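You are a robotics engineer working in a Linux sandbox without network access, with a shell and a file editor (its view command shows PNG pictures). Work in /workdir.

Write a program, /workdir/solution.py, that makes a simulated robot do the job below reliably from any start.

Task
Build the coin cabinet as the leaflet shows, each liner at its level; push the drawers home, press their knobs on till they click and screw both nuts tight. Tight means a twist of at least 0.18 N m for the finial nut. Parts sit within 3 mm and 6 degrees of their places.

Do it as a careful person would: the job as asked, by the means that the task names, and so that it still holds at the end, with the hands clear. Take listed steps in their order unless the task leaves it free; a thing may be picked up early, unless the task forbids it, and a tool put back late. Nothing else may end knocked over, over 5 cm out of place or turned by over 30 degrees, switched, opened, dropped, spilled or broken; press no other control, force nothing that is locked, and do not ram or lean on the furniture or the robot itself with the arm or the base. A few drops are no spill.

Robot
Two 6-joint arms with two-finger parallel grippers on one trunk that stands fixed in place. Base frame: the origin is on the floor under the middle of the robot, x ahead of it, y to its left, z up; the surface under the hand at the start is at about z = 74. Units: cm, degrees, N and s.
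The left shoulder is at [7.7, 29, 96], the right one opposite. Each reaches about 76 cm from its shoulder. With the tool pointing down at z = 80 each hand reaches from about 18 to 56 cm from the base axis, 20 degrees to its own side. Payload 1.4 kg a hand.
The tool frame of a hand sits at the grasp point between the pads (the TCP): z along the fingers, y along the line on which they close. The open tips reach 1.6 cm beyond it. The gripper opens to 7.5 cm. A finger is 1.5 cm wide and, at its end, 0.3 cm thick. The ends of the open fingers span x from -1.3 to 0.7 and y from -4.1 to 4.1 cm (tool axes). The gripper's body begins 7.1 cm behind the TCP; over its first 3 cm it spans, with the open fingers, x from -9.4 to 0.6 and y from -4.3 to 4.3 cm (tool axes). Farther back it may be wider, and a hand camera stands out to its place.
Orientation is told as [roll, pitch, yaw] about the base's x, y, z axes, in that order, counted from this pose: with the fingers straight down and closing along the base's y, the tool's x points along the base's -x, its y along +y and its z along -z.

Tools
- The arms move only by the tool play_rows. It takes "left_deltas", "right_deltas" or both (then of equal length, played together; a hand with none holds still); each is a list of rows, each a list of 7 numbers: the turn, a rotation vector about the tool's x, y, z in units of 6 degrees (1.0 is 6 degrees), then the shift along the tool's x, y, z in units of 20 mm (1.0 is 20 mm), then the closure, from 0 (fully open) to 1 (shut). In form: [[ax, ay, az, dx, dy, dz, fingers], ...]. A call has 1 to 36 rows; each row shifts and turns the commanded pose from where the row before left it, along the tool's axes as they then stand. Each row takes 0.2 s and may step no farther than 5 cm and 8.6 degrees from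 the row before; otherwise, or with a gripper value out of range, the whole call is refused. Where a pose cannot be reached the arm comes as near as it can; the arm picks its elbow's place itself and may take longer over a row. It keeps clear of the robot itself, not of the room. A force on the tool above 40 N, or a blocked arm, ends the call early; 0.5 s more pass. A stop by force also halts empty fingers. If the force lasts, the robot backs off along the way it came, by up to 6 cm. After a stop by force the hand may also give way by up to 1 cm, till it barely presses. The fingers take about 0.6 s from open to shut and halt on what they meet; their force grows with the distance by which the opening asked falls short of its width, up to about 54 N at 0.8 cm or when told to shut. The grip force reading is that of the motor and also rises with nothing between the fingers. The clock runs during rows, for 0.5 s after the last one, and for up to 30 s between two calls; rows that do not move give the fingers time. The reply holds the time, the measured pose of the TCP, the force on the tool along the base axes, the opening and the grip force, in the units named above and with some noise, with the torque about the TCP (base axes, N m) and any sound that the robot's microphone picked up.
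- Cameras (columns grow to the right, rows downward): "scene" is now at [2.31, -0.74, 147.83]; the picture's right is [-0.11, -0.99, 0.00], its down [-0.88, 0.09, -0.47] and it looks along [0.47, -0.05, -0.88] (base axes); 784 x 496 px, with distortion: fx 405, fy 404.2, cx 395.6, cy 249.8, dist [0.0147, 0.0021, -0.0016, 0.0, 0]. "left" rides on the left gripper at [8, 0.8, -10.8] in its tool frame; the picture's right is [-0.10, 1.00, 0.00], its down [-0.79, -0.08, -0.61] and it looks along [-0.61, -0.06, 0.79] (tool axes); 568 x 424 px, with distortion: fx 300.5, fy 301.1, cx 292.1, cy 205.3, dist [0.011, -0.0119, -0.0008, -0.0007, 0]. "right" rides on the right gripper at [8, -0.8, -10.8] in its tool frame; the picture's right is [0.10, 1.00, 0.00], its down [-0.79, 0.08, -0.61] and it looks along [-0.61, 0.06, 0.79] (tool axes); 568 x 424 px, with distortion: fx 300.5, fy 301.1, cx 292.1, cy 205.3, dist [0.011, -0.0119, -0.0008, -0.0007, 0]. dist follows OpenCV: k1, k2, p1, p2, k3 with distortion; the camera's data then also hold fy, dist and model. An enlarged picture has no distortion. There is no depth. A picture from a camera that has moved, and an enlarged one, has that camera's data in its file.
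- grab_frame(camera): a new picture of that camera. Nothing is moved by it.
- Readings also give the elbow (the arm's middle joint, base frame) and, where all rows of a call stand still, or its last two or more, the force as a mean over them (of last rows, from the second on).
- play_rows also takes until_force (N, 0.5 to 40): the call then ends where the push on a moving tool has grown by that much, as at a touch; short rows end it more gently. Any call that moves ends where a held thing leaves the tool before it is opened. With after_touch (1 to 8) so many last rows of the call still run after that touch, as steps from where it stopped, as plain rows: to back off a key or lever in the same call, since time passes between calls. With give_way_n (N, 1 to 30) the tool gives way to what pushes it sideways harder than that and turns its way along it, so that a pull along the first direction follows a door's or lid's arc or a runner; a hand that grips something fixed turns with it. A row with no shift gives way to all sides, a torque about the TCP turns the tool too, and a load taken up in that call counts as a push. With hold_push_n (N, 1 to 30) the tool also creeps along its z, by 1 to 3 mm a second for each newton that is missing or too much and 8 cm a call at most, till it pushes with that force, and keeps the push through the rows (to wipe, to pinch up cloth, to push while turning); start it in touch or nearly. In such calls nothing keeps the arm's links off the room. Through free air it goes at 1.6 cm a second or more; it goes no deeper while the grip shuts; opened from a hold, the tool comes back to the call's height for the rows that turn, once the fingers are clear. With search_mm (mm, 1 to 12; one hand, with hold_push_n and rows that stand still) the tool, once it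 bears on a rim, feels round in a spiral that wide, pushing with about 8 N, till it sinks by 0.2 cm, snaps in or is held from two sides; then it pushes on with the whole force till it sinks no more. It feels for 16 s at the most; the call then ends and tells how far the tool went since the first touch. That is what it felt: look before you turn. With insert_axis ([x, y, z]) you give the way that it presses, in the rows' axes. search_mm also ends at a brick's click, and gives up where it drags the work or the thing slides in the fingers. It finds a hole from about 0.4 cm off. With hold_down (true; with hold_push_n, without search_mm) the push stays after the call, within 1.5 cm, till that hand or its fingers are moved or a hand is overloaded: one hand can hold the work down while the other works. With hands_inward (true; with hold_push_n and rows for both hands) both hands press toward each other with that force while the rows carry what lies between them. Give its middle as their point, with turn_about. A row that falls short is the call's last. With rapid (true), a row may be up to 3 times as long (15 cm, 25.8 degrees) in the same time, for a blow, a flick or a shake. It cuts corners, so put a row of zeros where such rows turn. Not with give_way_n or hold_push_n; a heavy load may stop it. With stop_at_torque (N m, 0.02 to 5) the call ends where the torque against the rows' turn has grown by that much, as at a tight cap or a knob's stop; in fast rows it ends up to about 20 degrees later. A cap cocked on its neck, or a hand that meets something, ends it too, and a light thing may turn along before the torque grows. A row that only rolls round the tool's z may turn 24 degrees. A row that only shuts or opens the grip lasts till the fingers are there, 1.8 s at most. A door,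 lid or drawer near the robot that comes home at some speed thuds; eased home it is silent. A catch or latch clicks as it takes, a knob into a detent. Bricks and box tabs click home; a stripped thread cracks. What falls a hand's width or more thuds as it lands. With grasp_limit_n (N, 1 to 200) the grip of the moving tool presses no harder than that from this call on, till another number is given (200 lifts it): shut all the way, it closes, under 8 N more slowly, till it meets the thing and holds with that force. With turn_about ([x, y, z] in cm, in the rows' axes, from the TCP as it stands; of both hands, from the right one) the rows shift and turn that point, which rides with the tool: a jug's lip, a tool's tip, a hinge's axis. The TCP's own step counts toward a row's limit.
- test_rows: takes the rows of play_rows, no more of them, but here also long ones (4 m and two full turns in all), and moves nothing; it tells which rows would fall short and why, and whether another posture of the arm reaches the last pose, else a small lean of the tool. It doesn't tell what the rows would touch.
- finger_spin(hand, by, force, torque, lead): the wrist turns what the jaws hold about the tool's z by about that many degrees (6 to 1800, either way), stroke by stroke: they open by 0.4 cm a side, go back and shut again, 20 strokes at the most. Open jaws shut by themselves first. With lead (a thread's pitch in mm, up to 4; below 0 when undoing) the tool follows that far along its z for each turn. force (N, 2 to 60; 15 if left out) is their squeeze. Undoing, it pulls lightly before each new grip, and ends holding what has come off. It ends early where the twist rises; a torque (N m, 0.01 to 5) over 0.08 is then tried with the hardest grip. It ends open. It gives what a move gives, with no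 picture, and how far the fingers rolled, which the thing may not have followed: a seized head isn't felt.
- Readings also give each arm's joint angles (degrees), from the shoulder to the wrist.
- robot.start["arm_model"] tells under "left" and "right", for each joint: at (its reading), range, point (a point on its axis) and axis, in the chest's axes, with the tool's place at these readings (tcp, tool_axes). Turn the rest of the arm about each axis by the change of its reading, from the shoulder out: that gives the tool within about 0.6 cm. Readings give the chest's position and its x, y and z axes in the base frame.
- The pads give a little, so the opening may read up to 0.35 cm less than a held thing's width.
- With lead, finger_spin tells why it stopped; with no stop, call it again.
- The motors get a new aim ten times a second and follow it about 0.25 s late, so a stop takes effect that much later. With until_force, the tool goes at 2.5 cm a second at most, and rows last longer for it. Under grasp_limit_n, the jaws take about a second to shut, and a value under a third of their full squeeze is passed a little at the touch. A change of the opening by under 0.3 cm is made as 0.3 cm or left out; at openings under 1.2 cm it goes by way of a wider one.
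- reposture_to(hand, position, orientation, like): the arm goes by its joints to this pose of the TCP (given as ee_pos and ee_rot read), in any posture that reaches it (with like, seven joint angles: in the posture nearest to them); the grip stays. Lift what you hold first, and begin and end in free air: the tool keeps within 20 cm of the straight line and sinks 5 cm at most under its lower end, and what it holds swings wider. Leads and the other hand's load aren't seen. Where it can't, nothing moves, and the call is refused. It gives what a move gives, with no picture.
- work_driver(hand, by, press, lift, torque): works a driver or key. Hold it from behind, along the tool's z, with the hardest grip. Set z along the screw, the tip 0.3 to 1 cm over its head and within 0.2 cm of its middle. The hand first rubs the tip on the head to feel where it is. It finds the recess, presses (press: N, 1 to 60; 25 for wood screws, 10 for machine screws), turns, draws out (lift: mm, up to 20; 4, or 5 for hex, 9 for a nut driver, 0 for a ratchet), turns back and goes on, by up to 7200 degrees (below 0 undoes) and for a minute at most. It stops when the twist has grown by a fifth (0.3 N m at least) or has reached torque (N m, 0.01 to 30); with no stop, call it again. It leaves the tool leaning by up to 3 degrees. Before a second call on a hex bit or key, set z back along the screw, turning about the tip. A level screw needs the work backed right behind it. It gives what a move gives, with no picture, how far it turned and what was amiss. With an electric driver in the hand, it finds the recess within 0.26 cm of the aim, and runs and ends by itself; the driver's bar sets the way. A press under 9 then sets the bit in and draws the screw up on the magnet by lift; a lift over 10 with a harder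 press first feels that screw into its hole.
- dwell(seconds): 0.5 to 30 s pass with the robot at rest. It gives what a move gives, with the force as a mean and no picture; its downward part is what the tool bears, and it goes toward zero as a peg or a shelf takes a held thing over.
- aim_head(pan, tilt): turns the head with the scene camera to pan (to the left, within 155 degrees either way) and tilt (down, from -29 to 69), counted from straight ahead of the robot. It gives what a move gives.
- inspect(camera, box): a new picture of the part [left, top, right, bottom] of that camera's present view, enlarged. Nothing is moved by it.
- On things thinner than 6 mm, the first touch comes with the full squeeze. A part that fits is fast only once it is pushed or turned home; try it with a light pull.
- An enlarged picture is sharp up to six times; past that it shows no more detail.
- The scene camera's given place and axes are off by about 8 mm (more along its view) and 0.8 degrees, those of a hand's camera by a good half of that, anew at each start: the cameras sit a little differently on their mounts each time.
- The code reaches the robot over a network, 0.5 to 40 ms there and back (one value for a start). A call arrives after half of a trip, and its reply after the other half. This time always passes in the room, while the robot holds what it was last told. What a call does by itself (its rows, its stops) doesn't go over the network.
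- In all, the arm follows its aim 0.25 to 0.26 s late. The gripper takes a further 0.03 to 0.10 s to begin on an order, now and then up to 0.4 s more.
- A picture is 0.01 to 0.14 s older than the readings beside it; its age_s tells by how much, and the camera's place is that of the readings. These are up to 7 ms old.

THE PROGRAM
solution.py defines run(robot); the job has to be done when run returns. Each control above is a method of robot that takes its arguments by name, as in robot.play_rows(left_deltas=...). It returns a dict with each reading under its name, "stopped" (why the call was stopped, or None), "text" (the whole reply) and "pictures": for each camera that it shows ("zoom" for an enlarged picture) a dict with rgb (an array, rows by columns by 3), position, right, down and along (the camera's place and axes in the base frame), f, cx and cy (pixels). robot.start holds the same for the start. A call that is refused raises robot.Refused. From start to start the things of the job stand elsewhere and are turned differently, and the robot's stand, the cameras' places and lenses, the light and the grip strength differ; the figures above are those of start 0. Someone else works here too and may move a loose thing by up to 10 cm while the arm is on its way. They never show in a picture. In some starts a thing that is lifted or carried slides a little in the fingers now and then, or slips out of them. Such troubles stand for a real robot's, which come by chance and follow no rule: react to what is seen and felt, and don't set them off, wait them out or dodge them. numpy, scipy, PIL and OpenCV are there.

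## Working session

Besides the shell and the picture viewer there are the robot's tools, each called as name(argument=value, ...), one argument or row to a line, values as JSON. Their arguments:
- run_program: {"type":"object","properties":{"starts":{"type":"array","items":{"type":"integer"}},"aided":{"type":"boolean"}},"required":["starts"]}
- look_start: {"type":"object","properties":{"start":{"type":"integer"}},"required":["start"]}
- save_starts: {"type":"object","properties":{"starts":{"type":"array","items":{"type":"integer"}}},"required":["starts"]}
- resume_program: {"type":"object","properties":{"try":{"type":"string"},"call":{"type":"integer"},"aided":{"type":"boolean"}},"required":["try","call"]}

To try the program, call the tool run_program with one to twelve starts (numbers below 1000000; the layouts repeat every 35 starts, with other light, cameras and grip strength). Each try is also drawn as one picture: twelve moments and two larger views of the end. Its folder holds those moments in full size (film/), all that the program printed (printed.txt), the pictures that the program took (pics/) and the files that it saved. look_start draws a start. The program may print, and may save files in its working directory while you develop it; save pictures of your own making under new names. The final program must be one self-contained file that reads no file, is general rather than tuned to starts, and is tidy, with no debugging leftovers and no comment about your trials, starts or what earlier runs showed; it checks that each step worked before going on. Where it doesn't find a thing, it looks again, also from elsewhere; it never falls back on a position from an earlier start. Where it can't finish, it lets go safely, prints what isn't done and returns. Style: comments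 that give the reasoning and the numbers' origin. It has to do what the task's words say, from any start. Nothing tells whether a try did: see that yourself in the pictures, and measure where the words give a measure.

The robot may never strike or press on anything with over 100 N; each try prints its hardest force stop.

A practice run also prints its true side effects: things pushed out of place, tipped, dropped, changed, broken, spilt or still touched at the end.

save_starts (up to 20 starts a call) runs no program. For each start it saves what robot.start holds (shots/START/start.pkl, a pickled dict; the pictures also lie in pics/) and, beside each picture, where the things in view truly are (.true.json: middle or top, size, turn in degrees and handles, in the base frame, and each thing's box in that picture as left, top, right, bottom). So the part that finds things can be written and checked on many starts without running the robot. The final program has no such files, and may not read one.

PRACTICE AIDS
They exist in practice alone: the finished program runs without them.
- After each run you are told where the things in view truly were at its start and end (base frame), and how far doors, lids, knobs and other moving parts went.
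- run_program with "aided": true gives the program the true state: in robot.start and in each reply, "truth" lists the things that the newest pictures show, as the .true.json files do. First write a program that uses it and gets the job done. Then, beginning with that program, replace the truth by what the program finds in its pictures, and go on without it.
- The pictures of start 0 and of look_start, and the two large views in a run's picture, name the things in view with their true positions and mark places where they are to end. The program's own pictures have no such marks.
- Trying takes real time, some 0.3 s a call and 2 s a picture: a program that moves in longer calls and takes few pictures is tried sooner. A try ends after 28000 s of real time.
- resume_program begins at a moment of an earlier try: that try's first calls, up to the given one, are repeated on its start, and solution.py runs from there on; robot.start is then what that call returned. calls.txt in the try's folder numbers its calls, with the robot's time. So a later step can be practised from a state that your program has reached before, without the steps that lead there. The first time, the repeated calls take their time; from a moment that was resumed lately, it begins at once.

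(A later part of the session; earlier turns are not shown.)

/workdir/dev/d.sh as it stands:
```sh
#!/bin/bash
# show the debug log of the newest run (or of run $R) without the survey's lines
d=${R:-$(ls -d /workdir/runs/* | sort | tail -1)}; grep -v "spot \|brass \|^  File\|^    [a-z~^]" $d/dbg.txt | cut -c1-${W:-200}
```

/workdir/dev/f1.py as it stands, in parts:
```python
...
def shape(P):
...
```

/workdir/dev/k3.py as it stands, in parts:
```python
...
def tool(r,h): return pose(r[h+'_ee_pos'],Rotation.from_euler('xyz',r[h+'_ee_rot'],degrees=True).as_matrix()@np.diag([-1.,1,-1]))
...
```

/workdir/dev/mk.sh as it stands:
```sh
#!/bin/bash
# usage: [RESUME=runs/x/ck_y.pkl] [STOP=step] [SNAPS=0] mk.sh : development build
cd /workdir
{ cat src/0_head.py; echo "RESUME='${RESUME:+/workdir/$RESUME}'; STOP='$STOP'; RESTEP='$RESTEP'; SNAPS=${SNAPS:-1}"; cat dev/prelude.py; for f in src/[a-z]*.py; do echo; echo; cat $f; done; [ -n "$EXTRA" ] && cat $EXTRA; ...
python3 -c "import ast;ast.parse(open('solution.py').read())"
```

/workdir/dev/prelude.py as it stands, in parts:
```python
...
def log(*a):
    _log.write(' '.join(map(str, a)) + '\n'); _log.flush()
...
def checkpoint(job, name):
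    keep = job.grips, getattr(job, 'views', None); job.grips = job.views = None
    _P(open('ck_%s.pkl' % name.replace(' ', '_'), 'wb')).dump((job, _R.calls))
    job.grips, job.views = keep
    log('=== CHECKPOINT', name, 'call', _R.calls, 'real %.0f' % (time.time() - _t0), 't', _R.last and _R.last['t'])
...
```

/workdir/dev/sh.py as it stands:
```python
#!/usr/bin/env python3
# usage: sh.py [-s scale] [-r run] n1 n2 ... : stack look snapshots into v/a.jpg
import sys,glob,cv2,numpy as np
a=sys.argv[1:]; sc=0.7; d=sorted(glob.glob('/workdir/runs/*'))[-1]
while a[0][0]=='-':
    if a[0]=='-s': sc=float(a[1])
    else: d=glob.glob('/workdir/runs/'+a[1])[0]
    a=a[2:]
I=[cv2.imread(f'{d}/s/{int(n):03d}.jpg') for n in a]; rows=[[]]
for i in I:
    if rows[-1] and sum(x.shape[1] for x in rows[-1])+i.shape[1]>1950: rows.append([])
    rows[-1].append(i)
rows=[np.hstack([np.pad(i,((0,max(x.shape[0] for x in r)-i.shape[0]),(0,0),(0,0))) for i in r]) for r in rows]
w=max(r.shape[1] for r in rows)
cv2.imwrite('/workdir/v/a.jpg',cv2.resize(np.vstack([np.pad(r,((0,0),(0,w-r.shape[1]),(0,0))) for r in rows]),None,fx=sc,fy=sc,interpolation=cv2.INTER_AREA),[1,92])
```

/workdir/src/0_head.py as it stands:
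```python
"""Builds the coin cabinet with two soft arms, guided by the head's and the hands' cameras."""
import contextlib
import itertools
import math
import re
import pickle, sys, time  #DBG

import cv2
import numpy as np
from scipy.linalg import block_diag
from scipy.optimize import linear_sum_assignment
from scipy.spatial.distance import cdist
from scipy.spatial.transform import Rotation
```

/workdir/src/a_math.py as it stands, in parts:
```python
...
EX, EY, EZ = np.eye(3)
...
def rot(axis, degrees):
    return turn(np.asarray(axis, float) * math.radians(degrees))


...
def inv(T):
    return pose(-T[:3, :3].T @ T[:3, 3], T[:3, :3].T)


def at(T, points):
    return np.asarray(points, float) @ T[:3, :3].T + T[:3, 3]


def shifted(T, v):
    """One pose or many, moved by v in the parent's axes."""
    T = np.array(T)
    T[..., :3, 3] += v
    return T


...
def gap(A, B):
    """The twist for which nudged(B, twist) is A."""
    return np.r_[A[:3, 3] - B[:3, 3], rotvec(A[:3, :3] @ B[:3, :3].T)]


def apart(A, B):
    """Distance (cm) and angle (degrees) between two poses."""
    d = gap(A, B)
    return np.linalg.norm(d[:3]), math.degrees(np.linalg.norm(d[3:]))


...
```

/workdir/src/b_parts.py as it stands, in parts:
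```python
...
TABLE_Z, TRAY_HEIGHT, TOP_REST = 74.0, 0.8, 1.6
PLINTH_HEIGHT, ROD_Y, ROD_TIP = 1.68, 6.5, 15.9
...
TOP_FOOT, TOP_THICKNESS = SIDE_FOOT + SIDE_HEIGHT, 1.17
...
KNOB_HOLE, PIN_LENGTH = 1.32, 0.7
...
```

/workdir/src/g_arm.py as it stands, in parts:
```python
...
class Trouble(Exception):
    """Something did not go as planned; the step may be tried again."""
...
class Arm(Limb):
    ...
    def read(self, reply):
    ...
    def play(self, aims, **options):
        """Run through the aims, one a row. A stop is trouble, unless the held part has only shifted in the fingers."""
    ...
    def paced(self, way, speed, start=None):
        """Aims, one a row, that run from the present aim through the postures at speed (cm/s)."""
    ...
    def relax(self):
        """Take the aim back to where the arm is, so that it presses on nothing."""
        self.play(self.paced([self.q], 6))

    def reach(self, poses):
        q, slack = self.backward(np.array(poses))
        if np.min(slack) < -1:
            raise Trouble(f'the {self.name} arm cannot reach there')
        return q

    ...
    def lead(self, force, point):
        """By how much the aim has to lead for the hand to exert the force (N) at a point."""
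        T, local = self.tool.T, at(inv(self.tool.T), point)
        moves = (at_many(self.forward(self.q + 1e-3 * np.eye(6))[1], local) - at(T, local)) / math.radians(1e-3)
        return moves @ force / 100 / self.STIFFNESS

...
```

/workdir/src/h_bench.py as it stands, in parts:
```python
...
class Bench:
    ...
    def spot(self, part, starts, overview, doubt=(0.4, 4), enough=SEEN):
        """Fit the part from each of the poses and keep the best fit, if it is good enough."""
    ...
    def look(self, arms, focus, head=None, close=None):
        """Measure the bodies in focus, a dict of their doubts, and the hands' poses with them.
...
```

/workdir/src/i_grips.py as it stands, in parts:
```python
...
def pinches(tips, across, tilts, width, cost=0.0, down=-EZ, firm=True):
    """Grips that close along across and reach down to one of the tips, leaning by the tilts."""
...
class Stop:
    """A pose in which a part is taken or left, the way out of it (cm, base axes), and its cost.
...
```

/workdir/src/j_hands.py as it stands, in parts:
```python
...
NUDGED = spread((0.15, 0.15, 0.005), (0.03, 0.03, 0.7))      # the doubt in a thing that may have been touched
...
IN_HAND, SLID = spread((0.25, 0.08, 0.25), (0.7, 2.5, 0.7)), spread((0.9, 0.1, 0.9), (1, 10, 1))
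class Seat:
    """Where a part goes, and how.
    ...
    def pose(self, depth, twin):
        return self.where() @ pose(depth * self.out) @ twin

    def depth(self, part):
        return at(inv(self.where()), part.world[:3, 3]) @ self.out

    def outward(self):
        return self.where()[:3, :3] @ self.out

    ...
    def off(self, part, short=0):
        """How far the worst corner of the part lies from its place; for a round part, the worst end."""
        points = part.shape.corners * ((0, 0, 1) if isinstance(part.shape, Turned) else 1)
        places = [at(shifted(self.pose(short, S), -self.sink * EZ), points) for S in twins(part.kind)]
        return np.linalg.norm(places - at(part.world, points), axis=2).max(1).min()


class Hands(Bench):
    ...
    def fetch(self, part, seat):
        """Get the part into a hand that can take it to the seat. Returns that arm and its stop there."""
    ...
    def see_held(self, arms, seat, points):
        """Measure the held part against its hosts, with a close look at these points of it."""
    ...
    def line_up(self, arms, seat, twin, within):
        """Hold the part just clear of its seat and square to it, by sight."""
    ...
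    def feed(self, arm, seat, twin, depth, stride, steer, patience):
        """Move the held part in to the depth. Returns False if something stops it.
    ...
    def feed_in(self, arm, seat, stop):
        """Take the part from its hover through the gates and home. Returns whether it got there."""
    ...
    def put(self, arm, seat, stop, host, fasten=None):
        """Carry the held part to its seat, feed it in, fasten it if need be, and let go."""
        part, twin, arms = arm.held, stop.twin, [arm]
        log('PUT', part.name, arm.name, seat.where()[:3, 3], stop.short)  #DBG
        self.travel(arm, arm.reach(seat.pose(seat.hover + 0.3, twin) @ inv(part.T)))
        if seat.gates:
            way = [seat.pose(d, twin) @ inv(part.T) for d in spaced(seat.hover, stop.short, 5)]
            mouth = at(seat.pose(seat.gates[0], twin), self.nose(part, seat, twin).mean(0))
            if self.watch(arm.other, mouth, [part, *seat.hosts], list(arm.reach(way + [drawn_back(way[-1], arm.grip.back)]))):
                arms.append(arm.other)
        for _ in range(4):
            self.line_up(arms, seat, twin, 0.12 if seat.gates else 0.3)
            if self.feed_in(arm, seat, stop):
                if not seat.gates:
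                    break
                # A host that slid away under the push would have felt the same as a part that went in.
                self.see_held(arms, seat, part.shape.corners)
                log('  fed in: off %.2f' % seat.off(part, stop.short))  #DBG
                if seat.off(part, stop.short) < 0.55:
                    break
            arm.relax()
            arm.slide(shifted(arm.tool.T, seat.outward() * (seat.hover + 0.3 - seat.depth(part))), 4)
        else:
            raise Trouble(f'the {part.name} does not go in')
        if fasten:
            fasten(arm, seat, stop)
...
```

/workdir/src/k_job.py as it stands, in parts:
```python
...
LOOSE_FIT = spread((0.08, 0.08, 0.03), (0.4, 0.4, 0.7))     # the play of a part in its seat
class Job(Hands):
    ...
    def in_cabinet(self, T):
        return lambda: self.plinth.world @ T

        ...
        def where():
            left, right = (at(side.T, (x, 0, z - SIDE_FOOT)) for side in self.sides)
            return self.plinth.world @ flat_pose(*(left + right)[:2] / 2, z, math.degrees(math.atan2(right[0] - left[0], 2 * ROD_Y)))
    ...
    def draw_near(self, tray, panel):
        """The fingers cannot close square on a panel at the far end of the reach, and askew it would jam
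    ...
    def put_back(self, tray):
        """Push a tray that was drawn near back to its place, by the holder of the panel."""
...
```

```bash
cd /workdir; dev/pa <<'E'
@@ j_
<<<<
        self.put(arm, Seat(lambda: spot.T), Stop(
====
        self.put(arm, Seat(lambda: spot.T, out=spot.T[2, :3]), Stop(
>>>>
<<<<
        # The arm is stiff upward, so a level seat gets half the radius that way.
…            # While the joints keep moving
====
        # The arm is stiff upward, so a level seat gets half the radius that way.
        sideways = seat.where()[:3, 1]
        across = np.cross(seat.outward(), sideways) * (1, 1, 0.5)
        for shares in np.linspace(0, 1, 36).reshape(3, 12):
            poses = []
            for share in shares:
                angle, r = 6 * np.pi * share, radius * (0.4 + 0.6 * share)
                T = seat.where() @ pose(now * seat.out, rot(seat.out, 3 * r * math.sin(1.6 * angle))) @ twin @ inv(part.T)
                poses.append(shifted(T, r * (math.cos(angle) * across + math.sin(angle) * sideways)))
            # While the joints keep moving
>>>>
<<<<
    def put(self, arm, seat, stop, host, fasten=None):
        """Carry the held part to its seat, feed it in, fasten it if need be, and let go."""
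====
    def looks_home(self, arms, seat, stop):
        """A host that slid away under the push would have felt the same as a part that went in."""
        part = arms[0].held
        self.see_held(arms, seat, part.shape.corners)
        log('  fed in: off %.2f' % seat.off(part, stop.short))  #DBG
        return seat.off(part, stop.short) < 0.55

    def put(self, arm, seat, stop, host, finish=None):
        """Carry the held part to its seat, feed it in and let go. finish() fastens it or checks on it before that."""
>>>>
<<<<
            if self.feed_in(arm, seat, stop):
…            arm.relax()
====
            if self.feed_in(arm, seat, stop) and (finish is None or finish(arms, seat, stop)):
                break
            arm.relax()
>>>>
<<<<
        if fasten:
            fasten(arm, seat, stop)
====
>>>>
@@ g_
<<<<
        self.held = self.grip = None
====
        self.held, self.grip, self.heard = None, None, ''
>>>>
<<<<
        self.other.read(reply)
====
        self.other.read(reply)
        self.heard += str(reply.get('heard', ''))
>>>>
@@ k_
<<<<
    def fit_part(self, part, seat, host, fasten=None):
        arm, stop = self.fetch(part, seat)
        self.put(arm, seat, stop, host, fasten)
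====
    def fit_part(self, part, seat, host, finish=None):
        arm, stop = self.fetch(part, seat)
        self.put(arm, seat, stop, host, finish or self.looks_home)
>>>>
<<<<
    def press_on(self, arm, seat, stop):
        pass
====
    def press_on(self, arms, seat, stop):
        """Press the knob in harder and harder, until it snaps. Returns whether it did."""
        arm, knob = arms[0], arms[0].held
        hole = seat.where()[:3, 3]
        way = -seat.outward() - 0.5 * (hole[2] - TABLE_Z) / 12 * EZ
        for force in range(3, 17, 2):
            arm.play(arm.paced([arm.reach(seat.pose(0, stop.twin) @ inv(knob.T)) + arm.lead(force * way, hole)], 3))
            log('  press', force, seat.depth(knob), gap(inv(seat.where()) @ knob.world, inv(seat.where()) @ seat.pose(seat.depth(knob), stop.twin)) * (1, 1, 1, 57, 57, 57), arm.force, arm.heard)  #DBG
            if 'snap' in arm.heard or seat.depth(knob) < -0.8:
                break
        return 'snap' in arm.heard
>>>>
@@ j_
<<<<
            self.line_up(arms, seat, twin, 0.12 if seat.gates else 0.3)
====
            self.line_up(arms, seat, twin, 0.12 if seat.gates else 0.3)
            arm.heard = ''
>>>>
@@ dev/prelude.py
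<<<<
    if not hasattr(job, 'homes'):
====
    for a in job.arms: a.heard = ''
    if not hasattr(job, 'homes'):
>>>>
E
RESUME=runs/026_start0/ck_end.pkl RESTEP='knob 1' dev/mk.sh
```

```text
(no output)
```

resume_program(
  try="runs/026_start0",
  call=966,
)

```text
start 0: the program ran to its end; ended at 1448 s after 302 calls; force stops 0; side effects: cc knob2 is still touched; picture: runs/028_start0/film.png
truly, at the start (base frame, cm): cabinet plinth middle [51.1, -2.7, 82.0], turned -92.0 degrees; cabinet side middle [52.9, 35.8, 80.8], turned 179.0 degrees; cabinet side middle [52.6, 17.8, 80.8], turned 179.0 degrees; cabinet back middle [58.2, 26.8, 80.5], turned -91.0 degrees; coin drawer middle [31.9, 34.6, 75.9], turned -91.0 degrees; dime liner middle [42.1, -19.7, 75.7], turned -90.0 degrees; coin drawer middle [31.7, 19.6, 75.9], turned -91.0 degrees; cent liner middle [28.6, -13.6, 75.7], turned -116.0 degrees; coin drawer middle [44.3, 34.5, 75.9], turned -91.0 degrees; nickel liner middle [42.1, -32.7, 75.7], turned -90.0 degrees; coin drawer middle [44.1, 19.5, 75.9], turned -91.0 degrees; quarter liner middle [31.3, -32.7, 75.7], turned -90.0 degrees; cabinet top middle [54.3, -22.3, 76.8], turned -90.0 degrees; name board middle [58.7, -39.0, 76.8], turned -90.0 degrees; drawer knob middle [30.6, -45.1, 75.7], turned -134.0 degrees; drawer knob middle [34.7, -42.7, 76.1], turned -90.0 degrees
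truly, at the end (base frame, cm): cabinet plinth middle [40.5, -1.3, 82.0], turned -112.0 degrees; cabinet side middle [42.9, 4.5, 81.4], turned -112.0 degrees; cabinet side middle [38.2, -7.2, 81.4], turned 68.0 degrees; cabinet back middle [44.9, -3.1, 81.5], turned -112.0 degrees; coin drawer middle [39.9, -1.0, 79.9], turned -112.0 degrees; dime liner middle [40.0, -1.2, 77.1], turned -112.0 degrees; coin drawer middle [39.9, -1.2, 76.9], turned -112.0 degrees; coin drawer middle [39.9, -1.0, 85.5], turned -112.0 degrees; nickel liner middle [32.6, 2.1, 83.2], turned 66.0 degrees; coin drawer middle [32.4, 2.2, 83.1], turned -115.0 degrees; quarter liner middle [40.1, -1.1, 85.7], turned -112.0 degrees; cabinet top middle [54.3, -22.3, 76.8], turned -90.0 degrees; name board middle [58.7, -39.0, 76.8], turned -90.0 degrees; drawer knob middle [34.9, 0.8, 77.0], turned 68.0 degrees; drawer knob middle [34.7, -42.7, 76.1], turned -90.0 degrees; drawer knob middle [27.4, 4.5, 83.6], turned -98.0 degrees
failed at knob 3   ~~~~~~~~^^^^^^^^^^^^^^^^^^^^^^^^^^^^^^^^^^^^^^^^^^^^^^^^^^
  File "solution.py", line 2291, in put
    raise Trouble(f'the {part.name} does not go in')
<run_path>.Trouble: the knob 3 does not go in
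```

```bash
cd /workdir; W=175 dev/d.sh | grep -v "^travel\|   step\|^      [a-z]"
```

```text
=== CHECKPOINT knob 1 call 966 real 1 t None
TAKE knob 1 right score -6.4 tcp [1.6  0.   0.82] z [-0.87  0.    0.5 ] x [-0.5   0.   -0.87] to [ 30.9 -16.9  75.7] 120
 look #1 c971 True [0.9] right [ 0.04 -0.24 -0.04 -0.76  0.06  0.17] 
 at grip, miss [ 0.09 -0.08  0.01  0.08 -0.03 -0.05] opening 3.60
 closed 1.62 [ 0.04 -0.02 -0.04  0.28  0.14  0.01]
PUT knob 1 right [ 30.9 -16.9  75.7] 0
 look #2 c983 True [0.89] right [ 0.03  0.19 -0.1   0.58 -0.07 -0.16] 
  line up: miss 0.57 [-0.44  0.26  0.06  1.73  1.64 -0.66]
 look #3 c999 True [0.89, 0.88, 0.89] right [ 0.06  0.14  0.01  0.38 -0.13 -0.13] 
 placed knob 1 off 0.40 [-0.21  0.18  0.28  0.64  0.76 -0.42]
TAKE knob 1 right score -1.8 tcp [1.1  0.   1.53] z [-0.82  0.   -0.57] x [ 0.57  0.   -0.82] to [35.16  0.89 77.03] -24
 look #4 c1004 True [0.91] right [ 0.15 -0.    0.07 -0.1  -0.39  0.13] 
 at grip, miss [-0.   -0.01  0.07  0.14 -0.14 -0.13] opening 3.60
 closed 1.65 [ 0.08  0.06  0.12  0.1  -0.26  0.11]
PUT knob 1 right [35.38  0.66 77.03] 0.3
 watch left from [ 6.85 23.17  2.38] sine 1.00 [np.float64(0.39), np.float64(0.78), np.float64(0.38)]
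 look #5 c1020 True [0.86, 0.85, 0.8] right [ 0.08  0.07  0.05  0.29 -0.25 -0.16] left [ 0.16  0.04 -0.12  0.2  -0.37  0.13] 
  line up: miss 0.41 [-0.38  0.    0.12  0.64  0.76 -0.28]
 look #6 c1027 True [0.87, 0.86, 0.87] right [-0.03  0.08  0.   -0.04  0.01  0.21] left [ 0.01 -0.03 -0.01 -0.    0.07  0.04] 
  line up: miss 0.25 [-0.08  0.23 -0.01 -0.22 -0.11 -0.03]
  press 3 0.026636483922843013 [-0.03 -0.1   0.   -0.11  0.27  0.02] [-2.8 -0.5 -0.6] 
  press 5 -0.0046258186402354795 [-0.03 -0.1   0.   -0.11  0.27  0.02] [-2.3  3.2 -1.2] 
  press 7 -0.05706200134023476 [ 0.05 -0.11  0.   -0.24  0.25  0.53] [-4.2  1.2  0.7] 
      REPLY play_rows None {'heard': 'snap'}
  press 9 -0.2031710246088707 [-0.05 -0.13  0.   -0.38  0.27  0.28] [-5.6  1.2  0.2] snap
 look #7 c1047 True [0.9, 0.75, 0.9] right [ 0.16  0.    0.15  0.31 -0.42 -0.35] left [-0.03  0.01  0.    0.02  0.03  0.01] 
 placed knob 1 off 0.36 [-0.11 -0.1  -0.33  0.42  1.06  0.15]
=== CHECKPOINT knob 2 call 1047 real 79 t 1165.1
TAKE knob 2 right score -6.1 tcp [1.6  0.   0.82] z [-0.87  0.    0.5 ] x [-0.5   0.   -0.87] to [ 34.62 -17.35  75.7 ] 180
 look #8 c1053 True [0.88] right [-0.19 -0.12 -0.   -0.31  0.46 -0.16] 
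 at grip, miss [-0.07 -0.01 -0.16 -0.01  0.15 -0.08] opening 3.60
 closed 1.65 [ 0.02  0.02 -0.01 -0.08  0.1  -0.13]
PUT knob 2 right [ 34.62 -17.35  75.7 ] 0
 look #9 c1066 True [0.92, 0.91, 0.93] right [-0.02  0.1  -0.05  0.47  0.21 -0.21] 
  line up: miss 0.54 [-0.06  0.29  0.41  0.77  0.36  1.08]
 look #10 c1082 True [0.92] right [-0.12 -0.02  0.    0.04  0.32 -0.03] 
 placed knob 2 off 0.60 [-0.28 -0.22  0.48  0.17  0.54 -0.33]
TAKE knob 2 right score -1.6 tcp [0.98 0.   1.2 ] z [-1.  0.  0.] x [ 0.  0. -1.] to [35.15  0.98 79.96] 48
 look #11 c1087 True [0.86, 0.85, 0.86] right [-0.04  0.11  0.08  0.29  0.1  -0.03] 
 at grip, miss [-0.04 -0.01  0.   -0.02  0.21  0.29] opening 3.60
 closed 1.62 [ 0.02  0.15 -0.02  0.39 -0.18  0.1 ]
PUT knob 2 right [35.49  0.83 79.96] 0.3
 watch left from [-0.49 23.85  4.55] sine 0.99 [np.float64(0.15), np.float64(0.66), np.float64(0.42)]
 look #12 c1101 True [0.84, 0.73, 0.81] right [ 0.03 -0.07  0.04 -0.14 -0.11 -0.17] left [ 0.12  0.03 -0.13 -0.06 -0.7  -0.24] 
  line up: miss 0.21 [-0.1   0.14  0.07 -0.73 -0.93  0.13]
  press 3 -0.04138728821182269 [-0.02 -0.1   0.   -0.35  0.03  0.39] [-4.3 -3.  -0.1] 
  press 5 -0.13350520022556367 [-0.06 -0.11  0.   -0.25  0.04  0.29] [-2.1  3.5 -1. ] 
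  press 7 -0.16067932496321902 [-0.06 -0.12  0.   -0.34 -0.07  0.38] [-2.5  2.5 -0.4] 
  press 9 -0.20974890062413465 [-0.01 -0.13  0.   -0.34 -0.17  0.48] [-6.4 -1.  -0.8] 
      REPLY play_rows None {'heard': 'snap'}
  press 11 -0.368461790305723 [-0.07 -0.15  0.   -0.22 -0.18  0.78] [-9.  -1.2  0.9] snap
 look #13 c1122 True [0.86, 0.83, 0.88] right [ 0.03  0.1  -0.06  0.29 -0.01 -0.28] left [ 0.02 -0.01  0.02 -0.02 -0.08  0.01] 
 placed knob 2 off 0.39 [-0.15 -0.15 -0.33  0.11  0.86  1.11]
=== CHECKPOINT knob 3 call 1122 real 141 t 1256.7
TAKE knob 3 right score -1.1 tcp [1.02 0.   1.82] z [-0.71  0.   -0.71] x [-0.71  0.    0.71] to [35.29  0.74 82.77] 59
 look #14 c1128 True [0.93] right [-0.03 -0.17 -0.02 -0.46  0.29 -0.31] 
 at grip, miss [ 0.03  0.04 -0.02  0.02  0.11  0.13] opening 3.60
 closed 1.65 [-0.02  0.08 -0.06  0.05  0.16 -0.1 ]
PUT knob 3 right [35.56  0.75 82.76] 0.3
 watch left from [-6.64 23.08 -3.56] sine 1.00 [np.float64(0.14), np.float64(0.4), np.float64(0.5)]
 look #15 c1143 True [0.79, 0.77, 0.81] right [-0.03  0.03 -0.07  0.43  0.09 -0.36] left [ 0.07  0.06 -0.05  0.01 -0.28  0.05] 
  line up: miss 0.82 [-0.46  0.6  -0.28 -0.03 -0.11 -1.79]
 look #16 c1152 True [0.84, 0.83, 0.83] right [-0.12  0.04 -0.05  0.11  0.5   0.18] left [-0.04  0.   -0.01  0.01  0.18  0.  ] 
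  line up: miss 0.18 [-0.15  0.06  0.04  0.28  0.33  0.68]
  press 3 -0.04465647571015552 [-0.15 -0.   -0.   -0.13  0.11  0.03] [-2.8 -2.4  0.5] 
  press 5 -0.07291190858629548 [-0.09  0.01  0.   -0.26 -0.03  0.4 ] [-4.1 -1.3 -1.3] 
  press 7 -0.15652886562639523 [-0.12 -0.04 -0.   -0.4  -0.03  0.32] [-4.7  0.6  1.7] 
  press 9 -0.20457805683415842 [-0.12 -0.05 -0.   -0.36 -0.03  0.4 ] [-6.5 -0.8  2.5] 
  press 11 -0.31814884867096893 [-0.11 -0.09  0.   -0.4  -0.03  0.32] [-8.2  6.4  3.6] 
  press 13 -0.3438240761925364 [-0.08 -0.11  0.   -0.66 -0.03  0.16] [-7.9  5.3  4.1] 
  press 15 -0.3537747430218907 [-0.11 -0.11  0.   -0.55 -0.23  0.16] [-8.1  7.6  4.5] 
 look #17 c1174 False [0.67, 0.68, 0.65] right [ 0.08 -0.07  0.05  0.06 -0.1  -0.21] left [-0.04  0.03 -0.    0.02  0.03  0.01] 
 look #18 c1174 True [0.83, 0.68, 0.81] right [ 0.05 -0.1   0.04 -0.03  0.09 -0.13] left [-0.06  0.03 -0.01  0.02  0.07 -0.01] 
  line up: miss 1.15 [ 1.06 -0.37 -0.13 -0.12 -0.46 -0.54]
 look #19 c1181 True [0.68, 0.69, 0.74] right [-0.06  0.02 -0.04  0.16  0.31  0.02] left [-0.02  0.   -0.01 -0.04 -0.02 -0.03] 
  line up: miss 0.56 [ 0.4  -0.33  0.01  0.45  1.24 -1.32]
 look #20 c1190 False [0.68, 0.69, 0.7] right [-0.06  0.04  0.01  0.04  0.04  0.13] left [0.03 0.   0.01 0.01 0.05 0.01] 
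 look #21 c1190 True [0.83, 0.7, 0.85] right [-0.07  0.05  0.01  0.07  0.05  0.15] left [ 0.02  0.    0.01 -0.02  0.13  0.02] 
  line up: miss 1.10 [ 1.02 -0.28 -0.08 -0.81 -0.92  1.32]
 look #22 c1197 True [0.73, 0.72, 0.76] right [ 0.04 -0.01 -0.04  0.02 -0.07  0.03] left [-0.02  0.01 -0.01  0.   -0.01 -0.03] 
  line up: miss 0.42 [ 0.27 -0.31  0.03 -0.2   0.5   0.31]
  press 3 -0.15994527015892857 [ 0.01 -0.08  0.   -0.26 -0.31  0.43] [-2.8 -4.7  0.1] 
  press 5 -0.590183891412341 [ 0.04 -0.15  0.   -0.55 -0.92  0.4 ] [-1.  -1.3 -0.5] 
  press 7 -1.010882103406292 [ 0.08 -0.34  0.   -0.7  -1.83  0.44] [ 1.1  5.2 -2.9] 
 look #23 c1215 True [0.72, 0.69, 0.72] right [ 0.01  0.03 -0.02  0.13  0.1   0.05] left [-0.01  0.01  0.   -0.01 -0.04 -0.01] 
  line up: miss 0.31 [ 0.07 -0.26  0.02 -0.53  0.05 -1.61]
  press 3 -0.16774074899327474 [ 0.04 -0.11  0.    0.04 -0.27  0.37] [ 0.1 -3.  -0.3] 
  press 5 -0.45708074522577036 [ 0.12 -0.16  0.   -0.41 -0.88  0.41] [-0.3  0.8 -0.8] 
  press 7 -0.8249309345397471 [ 0.22 -0.24  0.   -0.7  -1.7   0.6 ] [-1.2 -1.9  0.5] 
 look #24 c1232 False [0.66, 0.67, 0.65] right [-0.01  0.02 -0.03  0.11  0.07  0.01] left [-0.01  0.   -0.    0.01  0.04 -0.  ] 
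 look #25 c1232 True [0.57, 0.72, 0.71] right [-0.02  0.04 -0.    0.24  0.22 -0.07] left [-0.02  0.   -0.01 -0.01 -0.07 -0.02] 
  line up: miss 0.69 [ 0.46 -0.43  0.05 -1.17 -3.56 -0.54]
 look #26 c1239 False [0.69, 0.71, 0.63] right [-0.13  0.08 -0.03  0.01  0.01  0.2 ] left [ 0.08 -0.    0.02  0.12  0.24  0.09] 
 look #27 c1239 True [0.82, 0.66, 0.66] right [-0.13  0.08 -0.03 -0.01  0.03  0.25] left [ 0.09 -0.    0.02  0.13  0.27  0.11] 
  line up: miss 0.98 [ 0.86 -0.33 -0.04  0.56  2.37  1.2 ]
 look #28 c1246 True [0.71, 0.69, 0.71] right [ 0.08  0.01 -0.02  0.04 -0.1  -0.05] left [-0.02 -0.01 -0.01 -0.07 -0.14 -0.07] 
  line up: miss 0.51 [ 0.29 -0.37  0.01 -0.82 -2.56  0.52]
 look #29 c1254 False [0.7, 0.69, 0.7] right [-0.06 -0.01 -0.02 -0.03  0.15  0.11] left [ 0.01  0.01 -0.01  0.01  0.02 -0.  ] 
 look #30 c1254 True [0.83, 0.69, 0.79] right [-0.05 -0.01 -0.02 -0.03  0.12  0.06] left [ 0.01  0.   -0.01 -0.   -0.02  0.  ] 
  line up: miss 0.95 [ 0.83 -0.38 -0.11  0.47  0.5   1.5 ]
  press 3 -0.2605466935268055 [-0.03 -0.09  0.   -0.21 -0.23  0.17] [ 0.4  2.8 -0.4] 
  press 5 -0.5219195053050925 [ 0.2  -0.03  0.   -0.27 -1.23  0.19] [-1.2 -1.9 -0.8] 
  press 7 -0.8594111506542248 [ 0.24 -0.19  0.   -0.28 -2.05  0.37] [-0.2 -0.7  0.4] 
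Traceback (most recent call last):
<run_path>.Trouble: the knob 3 does not go in
```

```bash
cd /workdir; W=175 dev/d.sh | sed -n '/CHECKPOINT knob 3/,/look #19/p' | grep -v "^travel" | cut -c1-160; dev/sh.py -s 0.55 13 16 18
```

```text
=== CHECKPOINT knob 3 call 1122 real 141 t 1256.7
TAKE knob 3 right score -1.1 tcp [1.02 0.   1.82] z [-0.71  0.   -0.71] x [-0.71  0.    0.71] to [35.29  0.74 82.77] 59
 look #14 c1128 True [0.93] right [-0.03 -0.17 -0.02 -0.46  0.29 -0.31] 
      knob 3 [ 0.2   0.06 -0.08 -0.08  0.04  2.54] 0.92/35 0.99/105 0.95/78 | 89 84 82 96 0 0 0
 at grip, miss [ 0.03  0.04 -0.02  0.02  0.11  0.13] opening 3.60
 closed 1.65 [-0.02  0.08 -0.06  0.05  0.16 -0.1 ]
PUT knob 3 right [35.56  0.75 82.76] 0.3
 watch left from [-6.64 23.08 -3.56] sine 1.00 [np.float64(0.14), np.float64(0.4), np.float64(0.5)]
 look #15 c1143 True [0.79, 0.77, 0.81] right [-0.03  0.03 -0.07  0.43  0.09 -0.36] left [ 0.07  0.06 -0.05  0.01 -0.28  0.05] 
      plinth [-0.02 -0.08  0.   -0.    0.    0.82] 0.75/215 0.00/0 0.71/206 0.00/0 0.00/0 
      drawer 3 [-0.07  0.02  0.11  0.22  0.92  0.7 ] 0.90/120 0.78/82 0.71/95 0.76/175 0.00/0 
      knob 3 [ 0.08  0.   -0.14  0.22 -0.38  0.22] 0.87/20 1.00/58 0.89/8 0.79/31 0.00/0 | 100 88 0 68 76 92 82
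  line up: miss 0.82 [-0.46  0.6  -0.28 -0.03 -0.11 -1.79]
 look #16 c1152 True [0.84, 0.83, 0.83] right [-0.12  0.04 -0.05  0.11  0.5   0.18] left [-0.04  0.   -0.01  0.01  0.18  0.  ] 
      plinth [-0.03 -0.03  0.   -0.   -0.02 -0.1 ] 0.72/207 0.00/0 0.69/200 0.00/0 0.00/0 
      drawer 3 [ 0.    0.01  0.01 -0.1  -0.83 -0.12] 0.88/128 0.97/117 0.68/92 0.96/224 0.00/0 
      knob 3 [-0.03  0.01  0.01  0.01 -1.07  0.01] 0.96/23 1.00/61 0.82/9 0.86/38 0.00/0 | 95 91 0 55 84 90 81
  line up: miss 0.18 [-0.15  0.06  0.04  0.28  0.33  0.68]
   step 0.33 -> 1.00 astray 0.07 [-0.06 -0.04 -0.   -0.06 -0.07  0.15] lag [-0.1 -0.6  0.6 -0.6 -0.7  0. ] F [-2.5 -2.6 -0.8]
   step 0.23 -> 0.76 astray 0.05 [ 0.05 -0.   -0.   -0.13 -0.18  0.22] lag [-0.1 -0.7  0.9 -1.  -0.5 -0.1] F [-0.8 -1.6 -1.4]
   step 0.23 -> 0.45 astray 0.06 [ 0.03  0.05 -0.   -0.24 -0.27 -0.31] lag [-0.1 -0.5  0.6 -0.4 -0.5 -0.2] F [-1.9 -3.6  0. ]
   step 0.12 -> 0.41 astray 0.02 [-0.    0.02 -0.   -0.15 -0.27 -0.31] lag [-0.2 -0.4  0.4 -0.2 -0.4 -0.4] F [-0.7  1.5  0.5]
   step 0.17 -> 0.22 astray 0.05 [ 0.03  0.03  0.   -0.18 -0.07 -0.37] lag [-0.1 -0.3  0.4 -0.2 -0.5 -0.4] F [-0.7  1.5 -0.7]
  press 3 -0.04465647571015552 [-0.15 -0.   -0.   -0.13  0.11  0.03] [-2.8 -2.4  0.5] 
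  press 5 -0.07291190858629548 [-0.09  0.01  0.   -0.26 -0.03  0.4 ] [-4.1 -1.3 -1.3] 
  press 7 -0.15652886562639523 [-0.12 -0.04 -0.   -0.4  -0.03  0.32] [-4.7  0.6  1.7] 
  press 9 -0.20457805683415842 [-0.12 -0.05 -0.   -0.36 -0.03  0.4 ] [-6.5 -0.8  2.5] 
  press 11 -0.31814884867096893 [-0.11 -0.09  0.   -0.4  -0.03  0.32] [-8.2  6.4  3.6] 
  press 13 -0.3438240761925364 [-0.08 -0.11  0.   -0.66 -0.03  0.16] [-7.9  5.3  4.1] 
  press 15 -0.3537747430218907 [-0.11 -0.11  0.   -0.55 -0.23  0.16] [-8.1  7.6  4.5] 
 look #17 c1174 False [0.67, 0.68, 0.65] right [ 0.08 -0.07  0.05  0.06 -0.1  -0.21] left [-0.04  0.03 -0.    0.02  0.03  0.01] 
      plinth [-0.    0.02 -0.   -0.02 -0.   -0.03] 0.74/212 0.00/0 0.76/223 0.00/0 0.00/0 
      drawer 3 [-0.11 -0.05 -0.02  0.4  -0.06  2.18] 0.43/59 0.38/39 0.63/84 0.48/111 0.00/0 
      knob 3 [-0.02  0.    0.   -0.07 -0.74 -0.07] 1.00/23 1.00/61 0.62/8 0.60/27 0.00/0 | 100 72 0 0 72 88 71
 look #18 c1174 True [0.83, 0.68, 0.81] right [ 0.05 -0.1   0.04 -0.03  0.09 -0.13] left [-0.06  0.03 -0.01  0.02  0.07 -0.01] 
      plinth [-0.02 -0.03 -0.   -0.13 -0.08 -0.13] 0.72/206 0.00/0 0.81/236 0.33/1 0.00/0 
      drawer 3 [-1.14 -0.07  0.02  0.03 -0.47  0.31] 0.96/155 0.86/104 0.85/134 0.83/214 0.00/0 
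      knob 3 [-0.02  0.    0.01  0.   -0.92  0.  ] 1.00/24 0.98/58 0.78/7 0.81/25 0.00/0 | 100 90 0 0 92 87 76
  line up: miss 1.15 [ 1.06 -0.37 -0.13 -0.12 -0.46 -0.54]
 look #19 c1181 True [0.68, 0.69, 0.74] right [-0.06  0.02 -0.04  0.16  0.31  0.02] left [-0.02  0.   -0.01 -0.04 -0.02 -0.03] 
```

View /workdir/v/a.jpg

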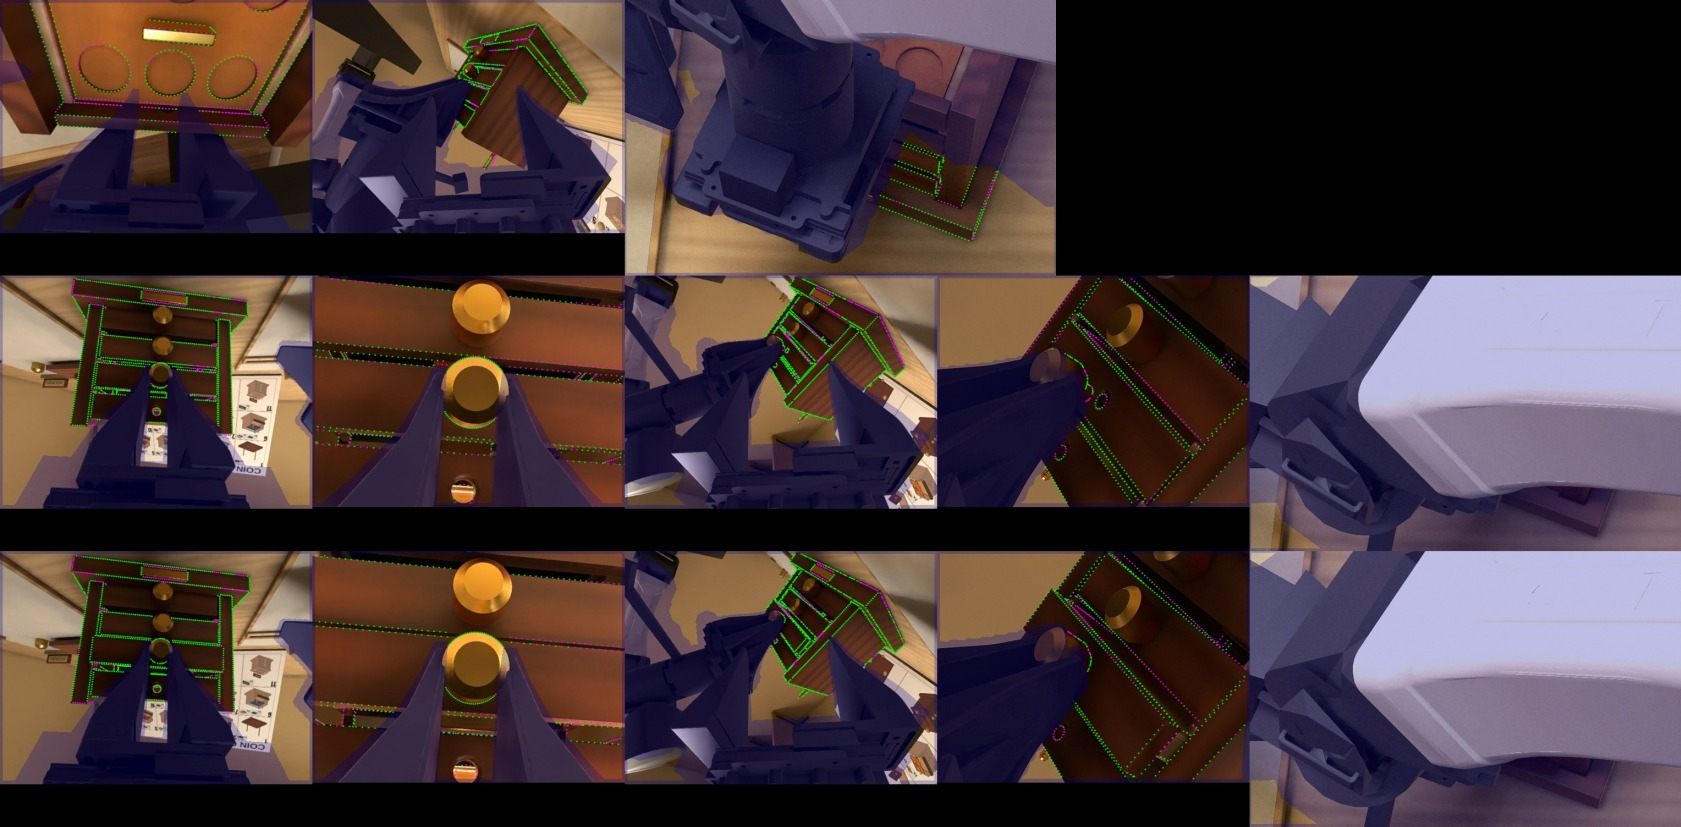

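```bash
cd /workdir; dev/pa <<'E'
@@ i_
<<<<
        'knob': pinches([(-0.62, 0, 1.2)], EY, (-55, -50, -45, -40, -35, -25, -15, 0, 15), 1.8, down=-EX)
====
        'knob': pinches([(-0.62, 0, 1.25)], EY, (-15, 0, 15), 1.8, down=-EX)
        + pinches([(-0.62, 0, 1.5)], EY, (-55, -50, -45, -40, -35, -25), 1.8, down=-EX)
>>>>
@@ k_
<<<<
(PIN_LENGTH,), shorts=(0.3,), air=0.6)
====
(PIN_LENGTH,), air=0.6)
>>>>
E
RESUME=runs/028_start0/ck_knob_3.pkl dev/mk.sh
```

```text
(no output)
```

resume_program(
  try="runs/028_start0",
  call=1122,
)

```text
start 0: the program ran to its end; ended at 1392 s after 98 calls; force stops 0; side effects: none; picture: runs/029_start0/film.png
truly, at the start (base frame, cm): cabinet plinth middle [51.1, -2.7, 82.0], turned -92.0 degrees; cabinet side middle [52.9, 35.8, 80.8], turned 179.0 degrees; cabinet side middle [52.6, 17.8, 80.8], turned 179.0 degrees; cabinet back middle [58.2, 26.8, 80.5], turned -91.0 degrees; coin drawer middle [31.9, 34.6, 75.9], turned -91.0 degrees; dime liner middle [42.1, -19.7, 75.7], turned -90.0 degrees; coin drawer middle [31.7, 19.6, 75.9], turned -91.0 degrees; cent liner middle [28.6, -13.6, 75.7], turned -116.0 degrees; coin drawer middle [44.3, 34.5, 75.9], turned -91.0 degrees; nickel liner middle [42.1, -32.7, 75.7], turned -90.0 degrees; coin drawer middle [44.1, 19.5, 75.9], turned -91.0 degrees; quarter liner middle [31.3, -32.7, 75.7], turned -90.0 degrees; cabinet top middle [54.3, -22.3, 76.8], turned -90.0 degrees; name board middle [58.7, -39.0, 76.8], turned -90.0 degrees; drawer knob middle [30.6, -45.1, 75.7], turned -134.0 degrees; drawer knob middle [34.7, -42.7, 76.1], turned -90.0 degrees
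truly, at the end (base frame, cm): cabinet plinth middle [40.5, -1.3, 82.0], turned -112.0 degrees; cabinet side middle [42.9, 4.5, 81.4], turned -112.0 degrees; cabinet side middle [38.2, -7.1, 81.4], turned 68.0 degrees; cabinet back middle [45.0, -3.1, 81.5], turned -112.0 degrees; coin drawer middle [40.0, -1.0, 79.9], turned -112.0 degrees; coin drawer middle [39.9, -1.2, 76.9], turned -112.0 degrees; coin drawer middle [39.9, -1.1, 85.5], turned -112.0 degrees; coin drawer middle [39.9, -1.0, 82.7], turned -112.0 degrees; quarter liner middle [40.1, -1.2, 85.7], turned -112.0 degrees; cabinet top middle [54.3, -22.3, 76.8], turned -90.0 degrees; name board middle [58.7, -39.0, 76.8], turned -90.0 degrees; drawer knob middle [35.0, 0.9, 77.0], turned 68.0 degrees; drawer knob middle [35.0, 0.9, 85.6], turned 68.0 degrees; drawer knob middle [35.0, 1.0, 82.8], turned -112.0 degrees; drawer knob middle [35.0, 1.0, 80.0], turned -112.0 degrees; finial nut middle [49.3, -34.1, 75.9], turned -54.0 degrees
```

```bash
cd /workdir; W=175 dev/d.sh | grep -v "^travel\|   step\|^      [a-z]"
```

```text
=== CHECKPOINT knob 3 call 1122 real 100 t None
TAKE knob 3 right score -1.1 tcp [1.1  0.   1.83] z [-0.82  0.   -0.57] x [ 0.57  0.   -0.82] to [35.57  0.62 82.76] -109
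 look #1 c1129 True [0.97] right [ 0.12 -0.03  0.06  0.15 -0.05 -0.37] 
 at grip, miss [-0.05  0.04 -0.   -0.02 -0.24 -0.11] opening 3.60
 closed 1.65 [-0.03  0.05 -0.02  0.1   0.06 -0.38]
PUT knob 3 right [35.57  0.62 82.76] 0
 watch left from [ 7.52 22.93 -2.7 ] sine 0.97 [np.float64(0.07), np.float64(0.38), np.float64(0.32)]
 look #2 c1145 True [0.9] right [-0.   -0.    0.03 -0.14 -0.33  0.04] left [ 0.2   0.08 -0.03  0.39 -0.15  0.28] 
  line up: miss 0.36 [-0.31 -0.13 -0.11  0.04  0.17 -0.21]
      REPLY play_rows None {'heard': 'snap'}
  press 3 -0.07456969397970781 [-0.05  0.05 -0.    0.05  0.22  0.49] [-2.3 -2.5  2.6] snap
 look #3 c1162 True [0.91, 0.87, 0.91] right [ 0.05 -0.14 -0.01  0.03 -0.17 -0.48] left [-0.02 -0.01 -0.   -0.03  0.04 -0.03] 
 placed knob 3 off 0.10 [-0.04 -0.05  0.05 -0.14 -1.07  0.78]
=== CHECKPOINT knob 4 call 1162 real 146 t 1311.4
TAKE knob 4 right score -0.6 tcp [1.07 0.   1.98] z [-0.77  0.   -0.64] x [ 0.64  0.   -0.77] to [35.43  0.7  85.71] -111
 look #4 c1168 True [0.88, 0.69, 0.88] right [ 0.06  0.17 -0.09  0.58 -0.1   0.1 ] 
 at grip, miss [ 0.09 -0.03 -0.01 -0.35  0.24  0.04] opening 3.60
 closed 1.65 [-0.02 -0.02 -0.08 -0.17  0.34  0.06]
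PUT knob 4 right [35.43  0.7  85.71] 0
 watch left from [ 6.1  18.3   4.53] sine 1.00 [np.float64(0.43), np.float64(0.16), np.float64(0.42)]
 look #5 c1183 True [0.87, 0.68, 0.87] right [ 0.02 -0.1   0.04 -0.21 -0.39 -0.22] left [ 0.07  0.1  -0.17  0.37  0.12  0.35] 
  line up: miss 0.45 [-0.37  0.03 -0.21 -0.52  1.08 -0.88]
 look #6 c1190 True [0.89] right [-0.08  0.11 -0.06 -0.04  0.09  0.35] left [ 0.05 -0.02  0.    0.03 -0.05 -0.01] 
  line up: miss 0.20 [-0.18  0.07  0.01  0.15  0.42  0.29]
   wiggle 0.60: 0.53 [-0.14  0.12 -0.    0.37  0.54  0.3 ] lag [-0.1  0.   0.7 -0.9 -1.6  0.2] F [-3.4 -0.6  2. ]
   wiggle 0.60: 0.47 [-0.18  0.01 -0.    0.01  0.2   1.11] lag [-0.1  0.1  0.3 -0.3 -1.1 -0. ] F [-1.7 -0.7 -1.9]
   wiggle 0.60: 0.32 [-0.27 -0.05 -0.   -0.   -0.21 -1.21] lag [-0.  -0.   0.2 -0.4 -0.8  0.4] F [ 0.3 -2.9  1. ]
  press 3 -0.03463334011453156 [-0.29 -0.01  0.   -0.03  0.78  0.48] [-1.8 -2.  -0.2] 
  press 5 -0.024727880452225293 [-0.31 -0.04  0.   -0.13  0.77  0.47] [-1.3 -0.6  1.2] 
  press 7 -0.07245809121454982 [-0.41 -0.12  0.   -0.12  0.63  0.35] [-4.9 -2.8  2.9] 
  press 9 -0.08647501163469684 [-0.4  -0.13  0.   -0.32  0.63  0.34] [-3.7 -0.1  1. ] 
  press 11 -0.16901928074754835 [-0.36 -0.12  0.   -0.36  0.51  0.3 ] [-5.5  0.6  3. ] 
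  press 13 -0.21064103095446995 [-0.37 -0.15 -0.   -0.52  0.63  0.34] [-6.6  4.3  3.1] 
      REPLY play_rows None {'heard': 'snap'}
  press 15 -0.3276500224985526 [-0.35 -0.17  0.   -0.6   0.48  0.21] [-8.1  3.   4. ] snap
 look #7 c1220 True [0.81, 0.7, 0.89] right [ 0.11 -0.17  0.02  0.13 -0.24 -0.5 ] left [-0.06 -0.04  0.11 -0.36  0.13 -0.13] 
 placed knob 4 off 0.22 [-0.2  -0.01 -0.02  0.29  1.3   0.29]
=== CHECKPOINT end call 1220 real 229 t 1391.5
```

```bash
cd /workdir; dev/pa <<'E'
@@ i_
<<<<
        'nut': pinches([(0, 0, 0.35)], EY, (-45, -30, 0, 30, 45), 2.6) + pinches([(-0.3, 0, 0.75)], EY, (49, 53), 2.6, 1),
====
        # It can be spun only from straight above.
        'nut': pinches([(0, 0, 0.35)], EY, (0,), 2.6) + pinches([(0, 0, 0.35)], EY, (-45, -30, 30, 45), 2.6, firm=False)
        + pinches([(-0.3, 0, 0.75)], EY, (49, 53), 2.6, 1, firm=False),
>>>>
@@ k_
<<<<
    def press_on(self, arms, seat, stop):
…    @contextlib.contextmanager
====
    def press(self, arm, seat):
        """Press on the knob harder and harder, until it snaps in or the cabinet gives way."""
        hole, start = seat.where()[:3, 3], arm.tool.T
        for force in range(4, 19, 2):
            # The cabinet would tip at about 0.6 N m; pressing down as well, 12 cm from its rear edge, keeps it standing.
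            down = max(0, force * (hole[2] - TABLE_Z) - 60) / 12
            arm.play(arm.paced([arm.q + arm.lead(-force * seat.outward() - down * EZ, hole)], 3))
            log('  press', force, gap(inv(seat.where()) @ arm.tool.T, inv(seat.where()) @ start) * (1, 1, 1, 57, 57, 57), arm.force, arm.heard)  #DBG
            if 'snap' in arm.heard or apart(arm.tool.T, start)[0] > 1.0:
                break
        return 'snap' in arm.heard

    def press_on(self, arms, seat, stop):
        return 'snap' in arms[0].heard or self.press(arms[0], seat)

    def fit_top(self):
        self.fit_part(self.top, Seat(self.in_cabinet(pose((0, 0, TOP_FOOT))), {self.plinth: NUDGED}, (ROD_TIP - TOP_FOOT,)),
                      self.plinth)

    def fit_nut(self, nut, y):
        home = TOP_FOOT + TOP_THICKNESS
        seat = Seat(self.in_cabinet(pose((0, y, home))), {self.plinth: NUDGED}, (ROD_TIP - home,), shorts=(1.0,), air=0.7)
        self.fit_part(nut, seat, self.plinth, self.screw_on)

    def screw_on(self, arms, seat, stop):
        pass

    def fit_board(self):
        seat = Seat(lambda: self.top.world @ pose((4.78, 0, 0.3)), {self.plinth: NUDGED, self.top: LOOSE_FIT}, (TOP_THICKNESS - 0.3,))
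        self.fit_part(self.board, seat, self.top)

    @contextlib.contextmanager
>>>>
<<<<
        return steps
====
        tray = self.trays['right tray']
        steps += [('top', self.fit_top), ('draw right', lambda: self.draw_near(tray, self.board)),
                  ('nut 1', lambda: self.fit_nut(self.nuts[0], ROD_Y)), ('nut 2', lambda: self.fit_nut(self.nuts[1], -ROD_Y)),
                  ('board', self.fit_board), ('right tray', lambda: self.put_back(tray))]
        return steps
>>>>
E
cat > dev/x1.py <<'E'


def screw_on(self, arms, seat, stop):
    arm = arms[0]; part = arm.held
    log('EXPERIMENT depth', seat.depth(part), arm.q)
    self.feed(arm, seat, stop.twin, 0, 0.1, 0, 0.25)
    self.look(arms, {part: IN_HAND, **seat.hosts}, at(part.world, part.shape.corners), at(part.world, part.shape.corners))
    log('depth', seat.depth(part), 'off', seat.off(part))
    self.exp = stop.twin
    checkpoint(self, 'exp')
    raise Trouble('stop')
Job.screw_on = screw_on
E
RESUME=runs/029_start0/ck_end.pkl RESTEP=top EXTRA=dev/x1.py dev/mk.sh
```

```text
(no output)
```

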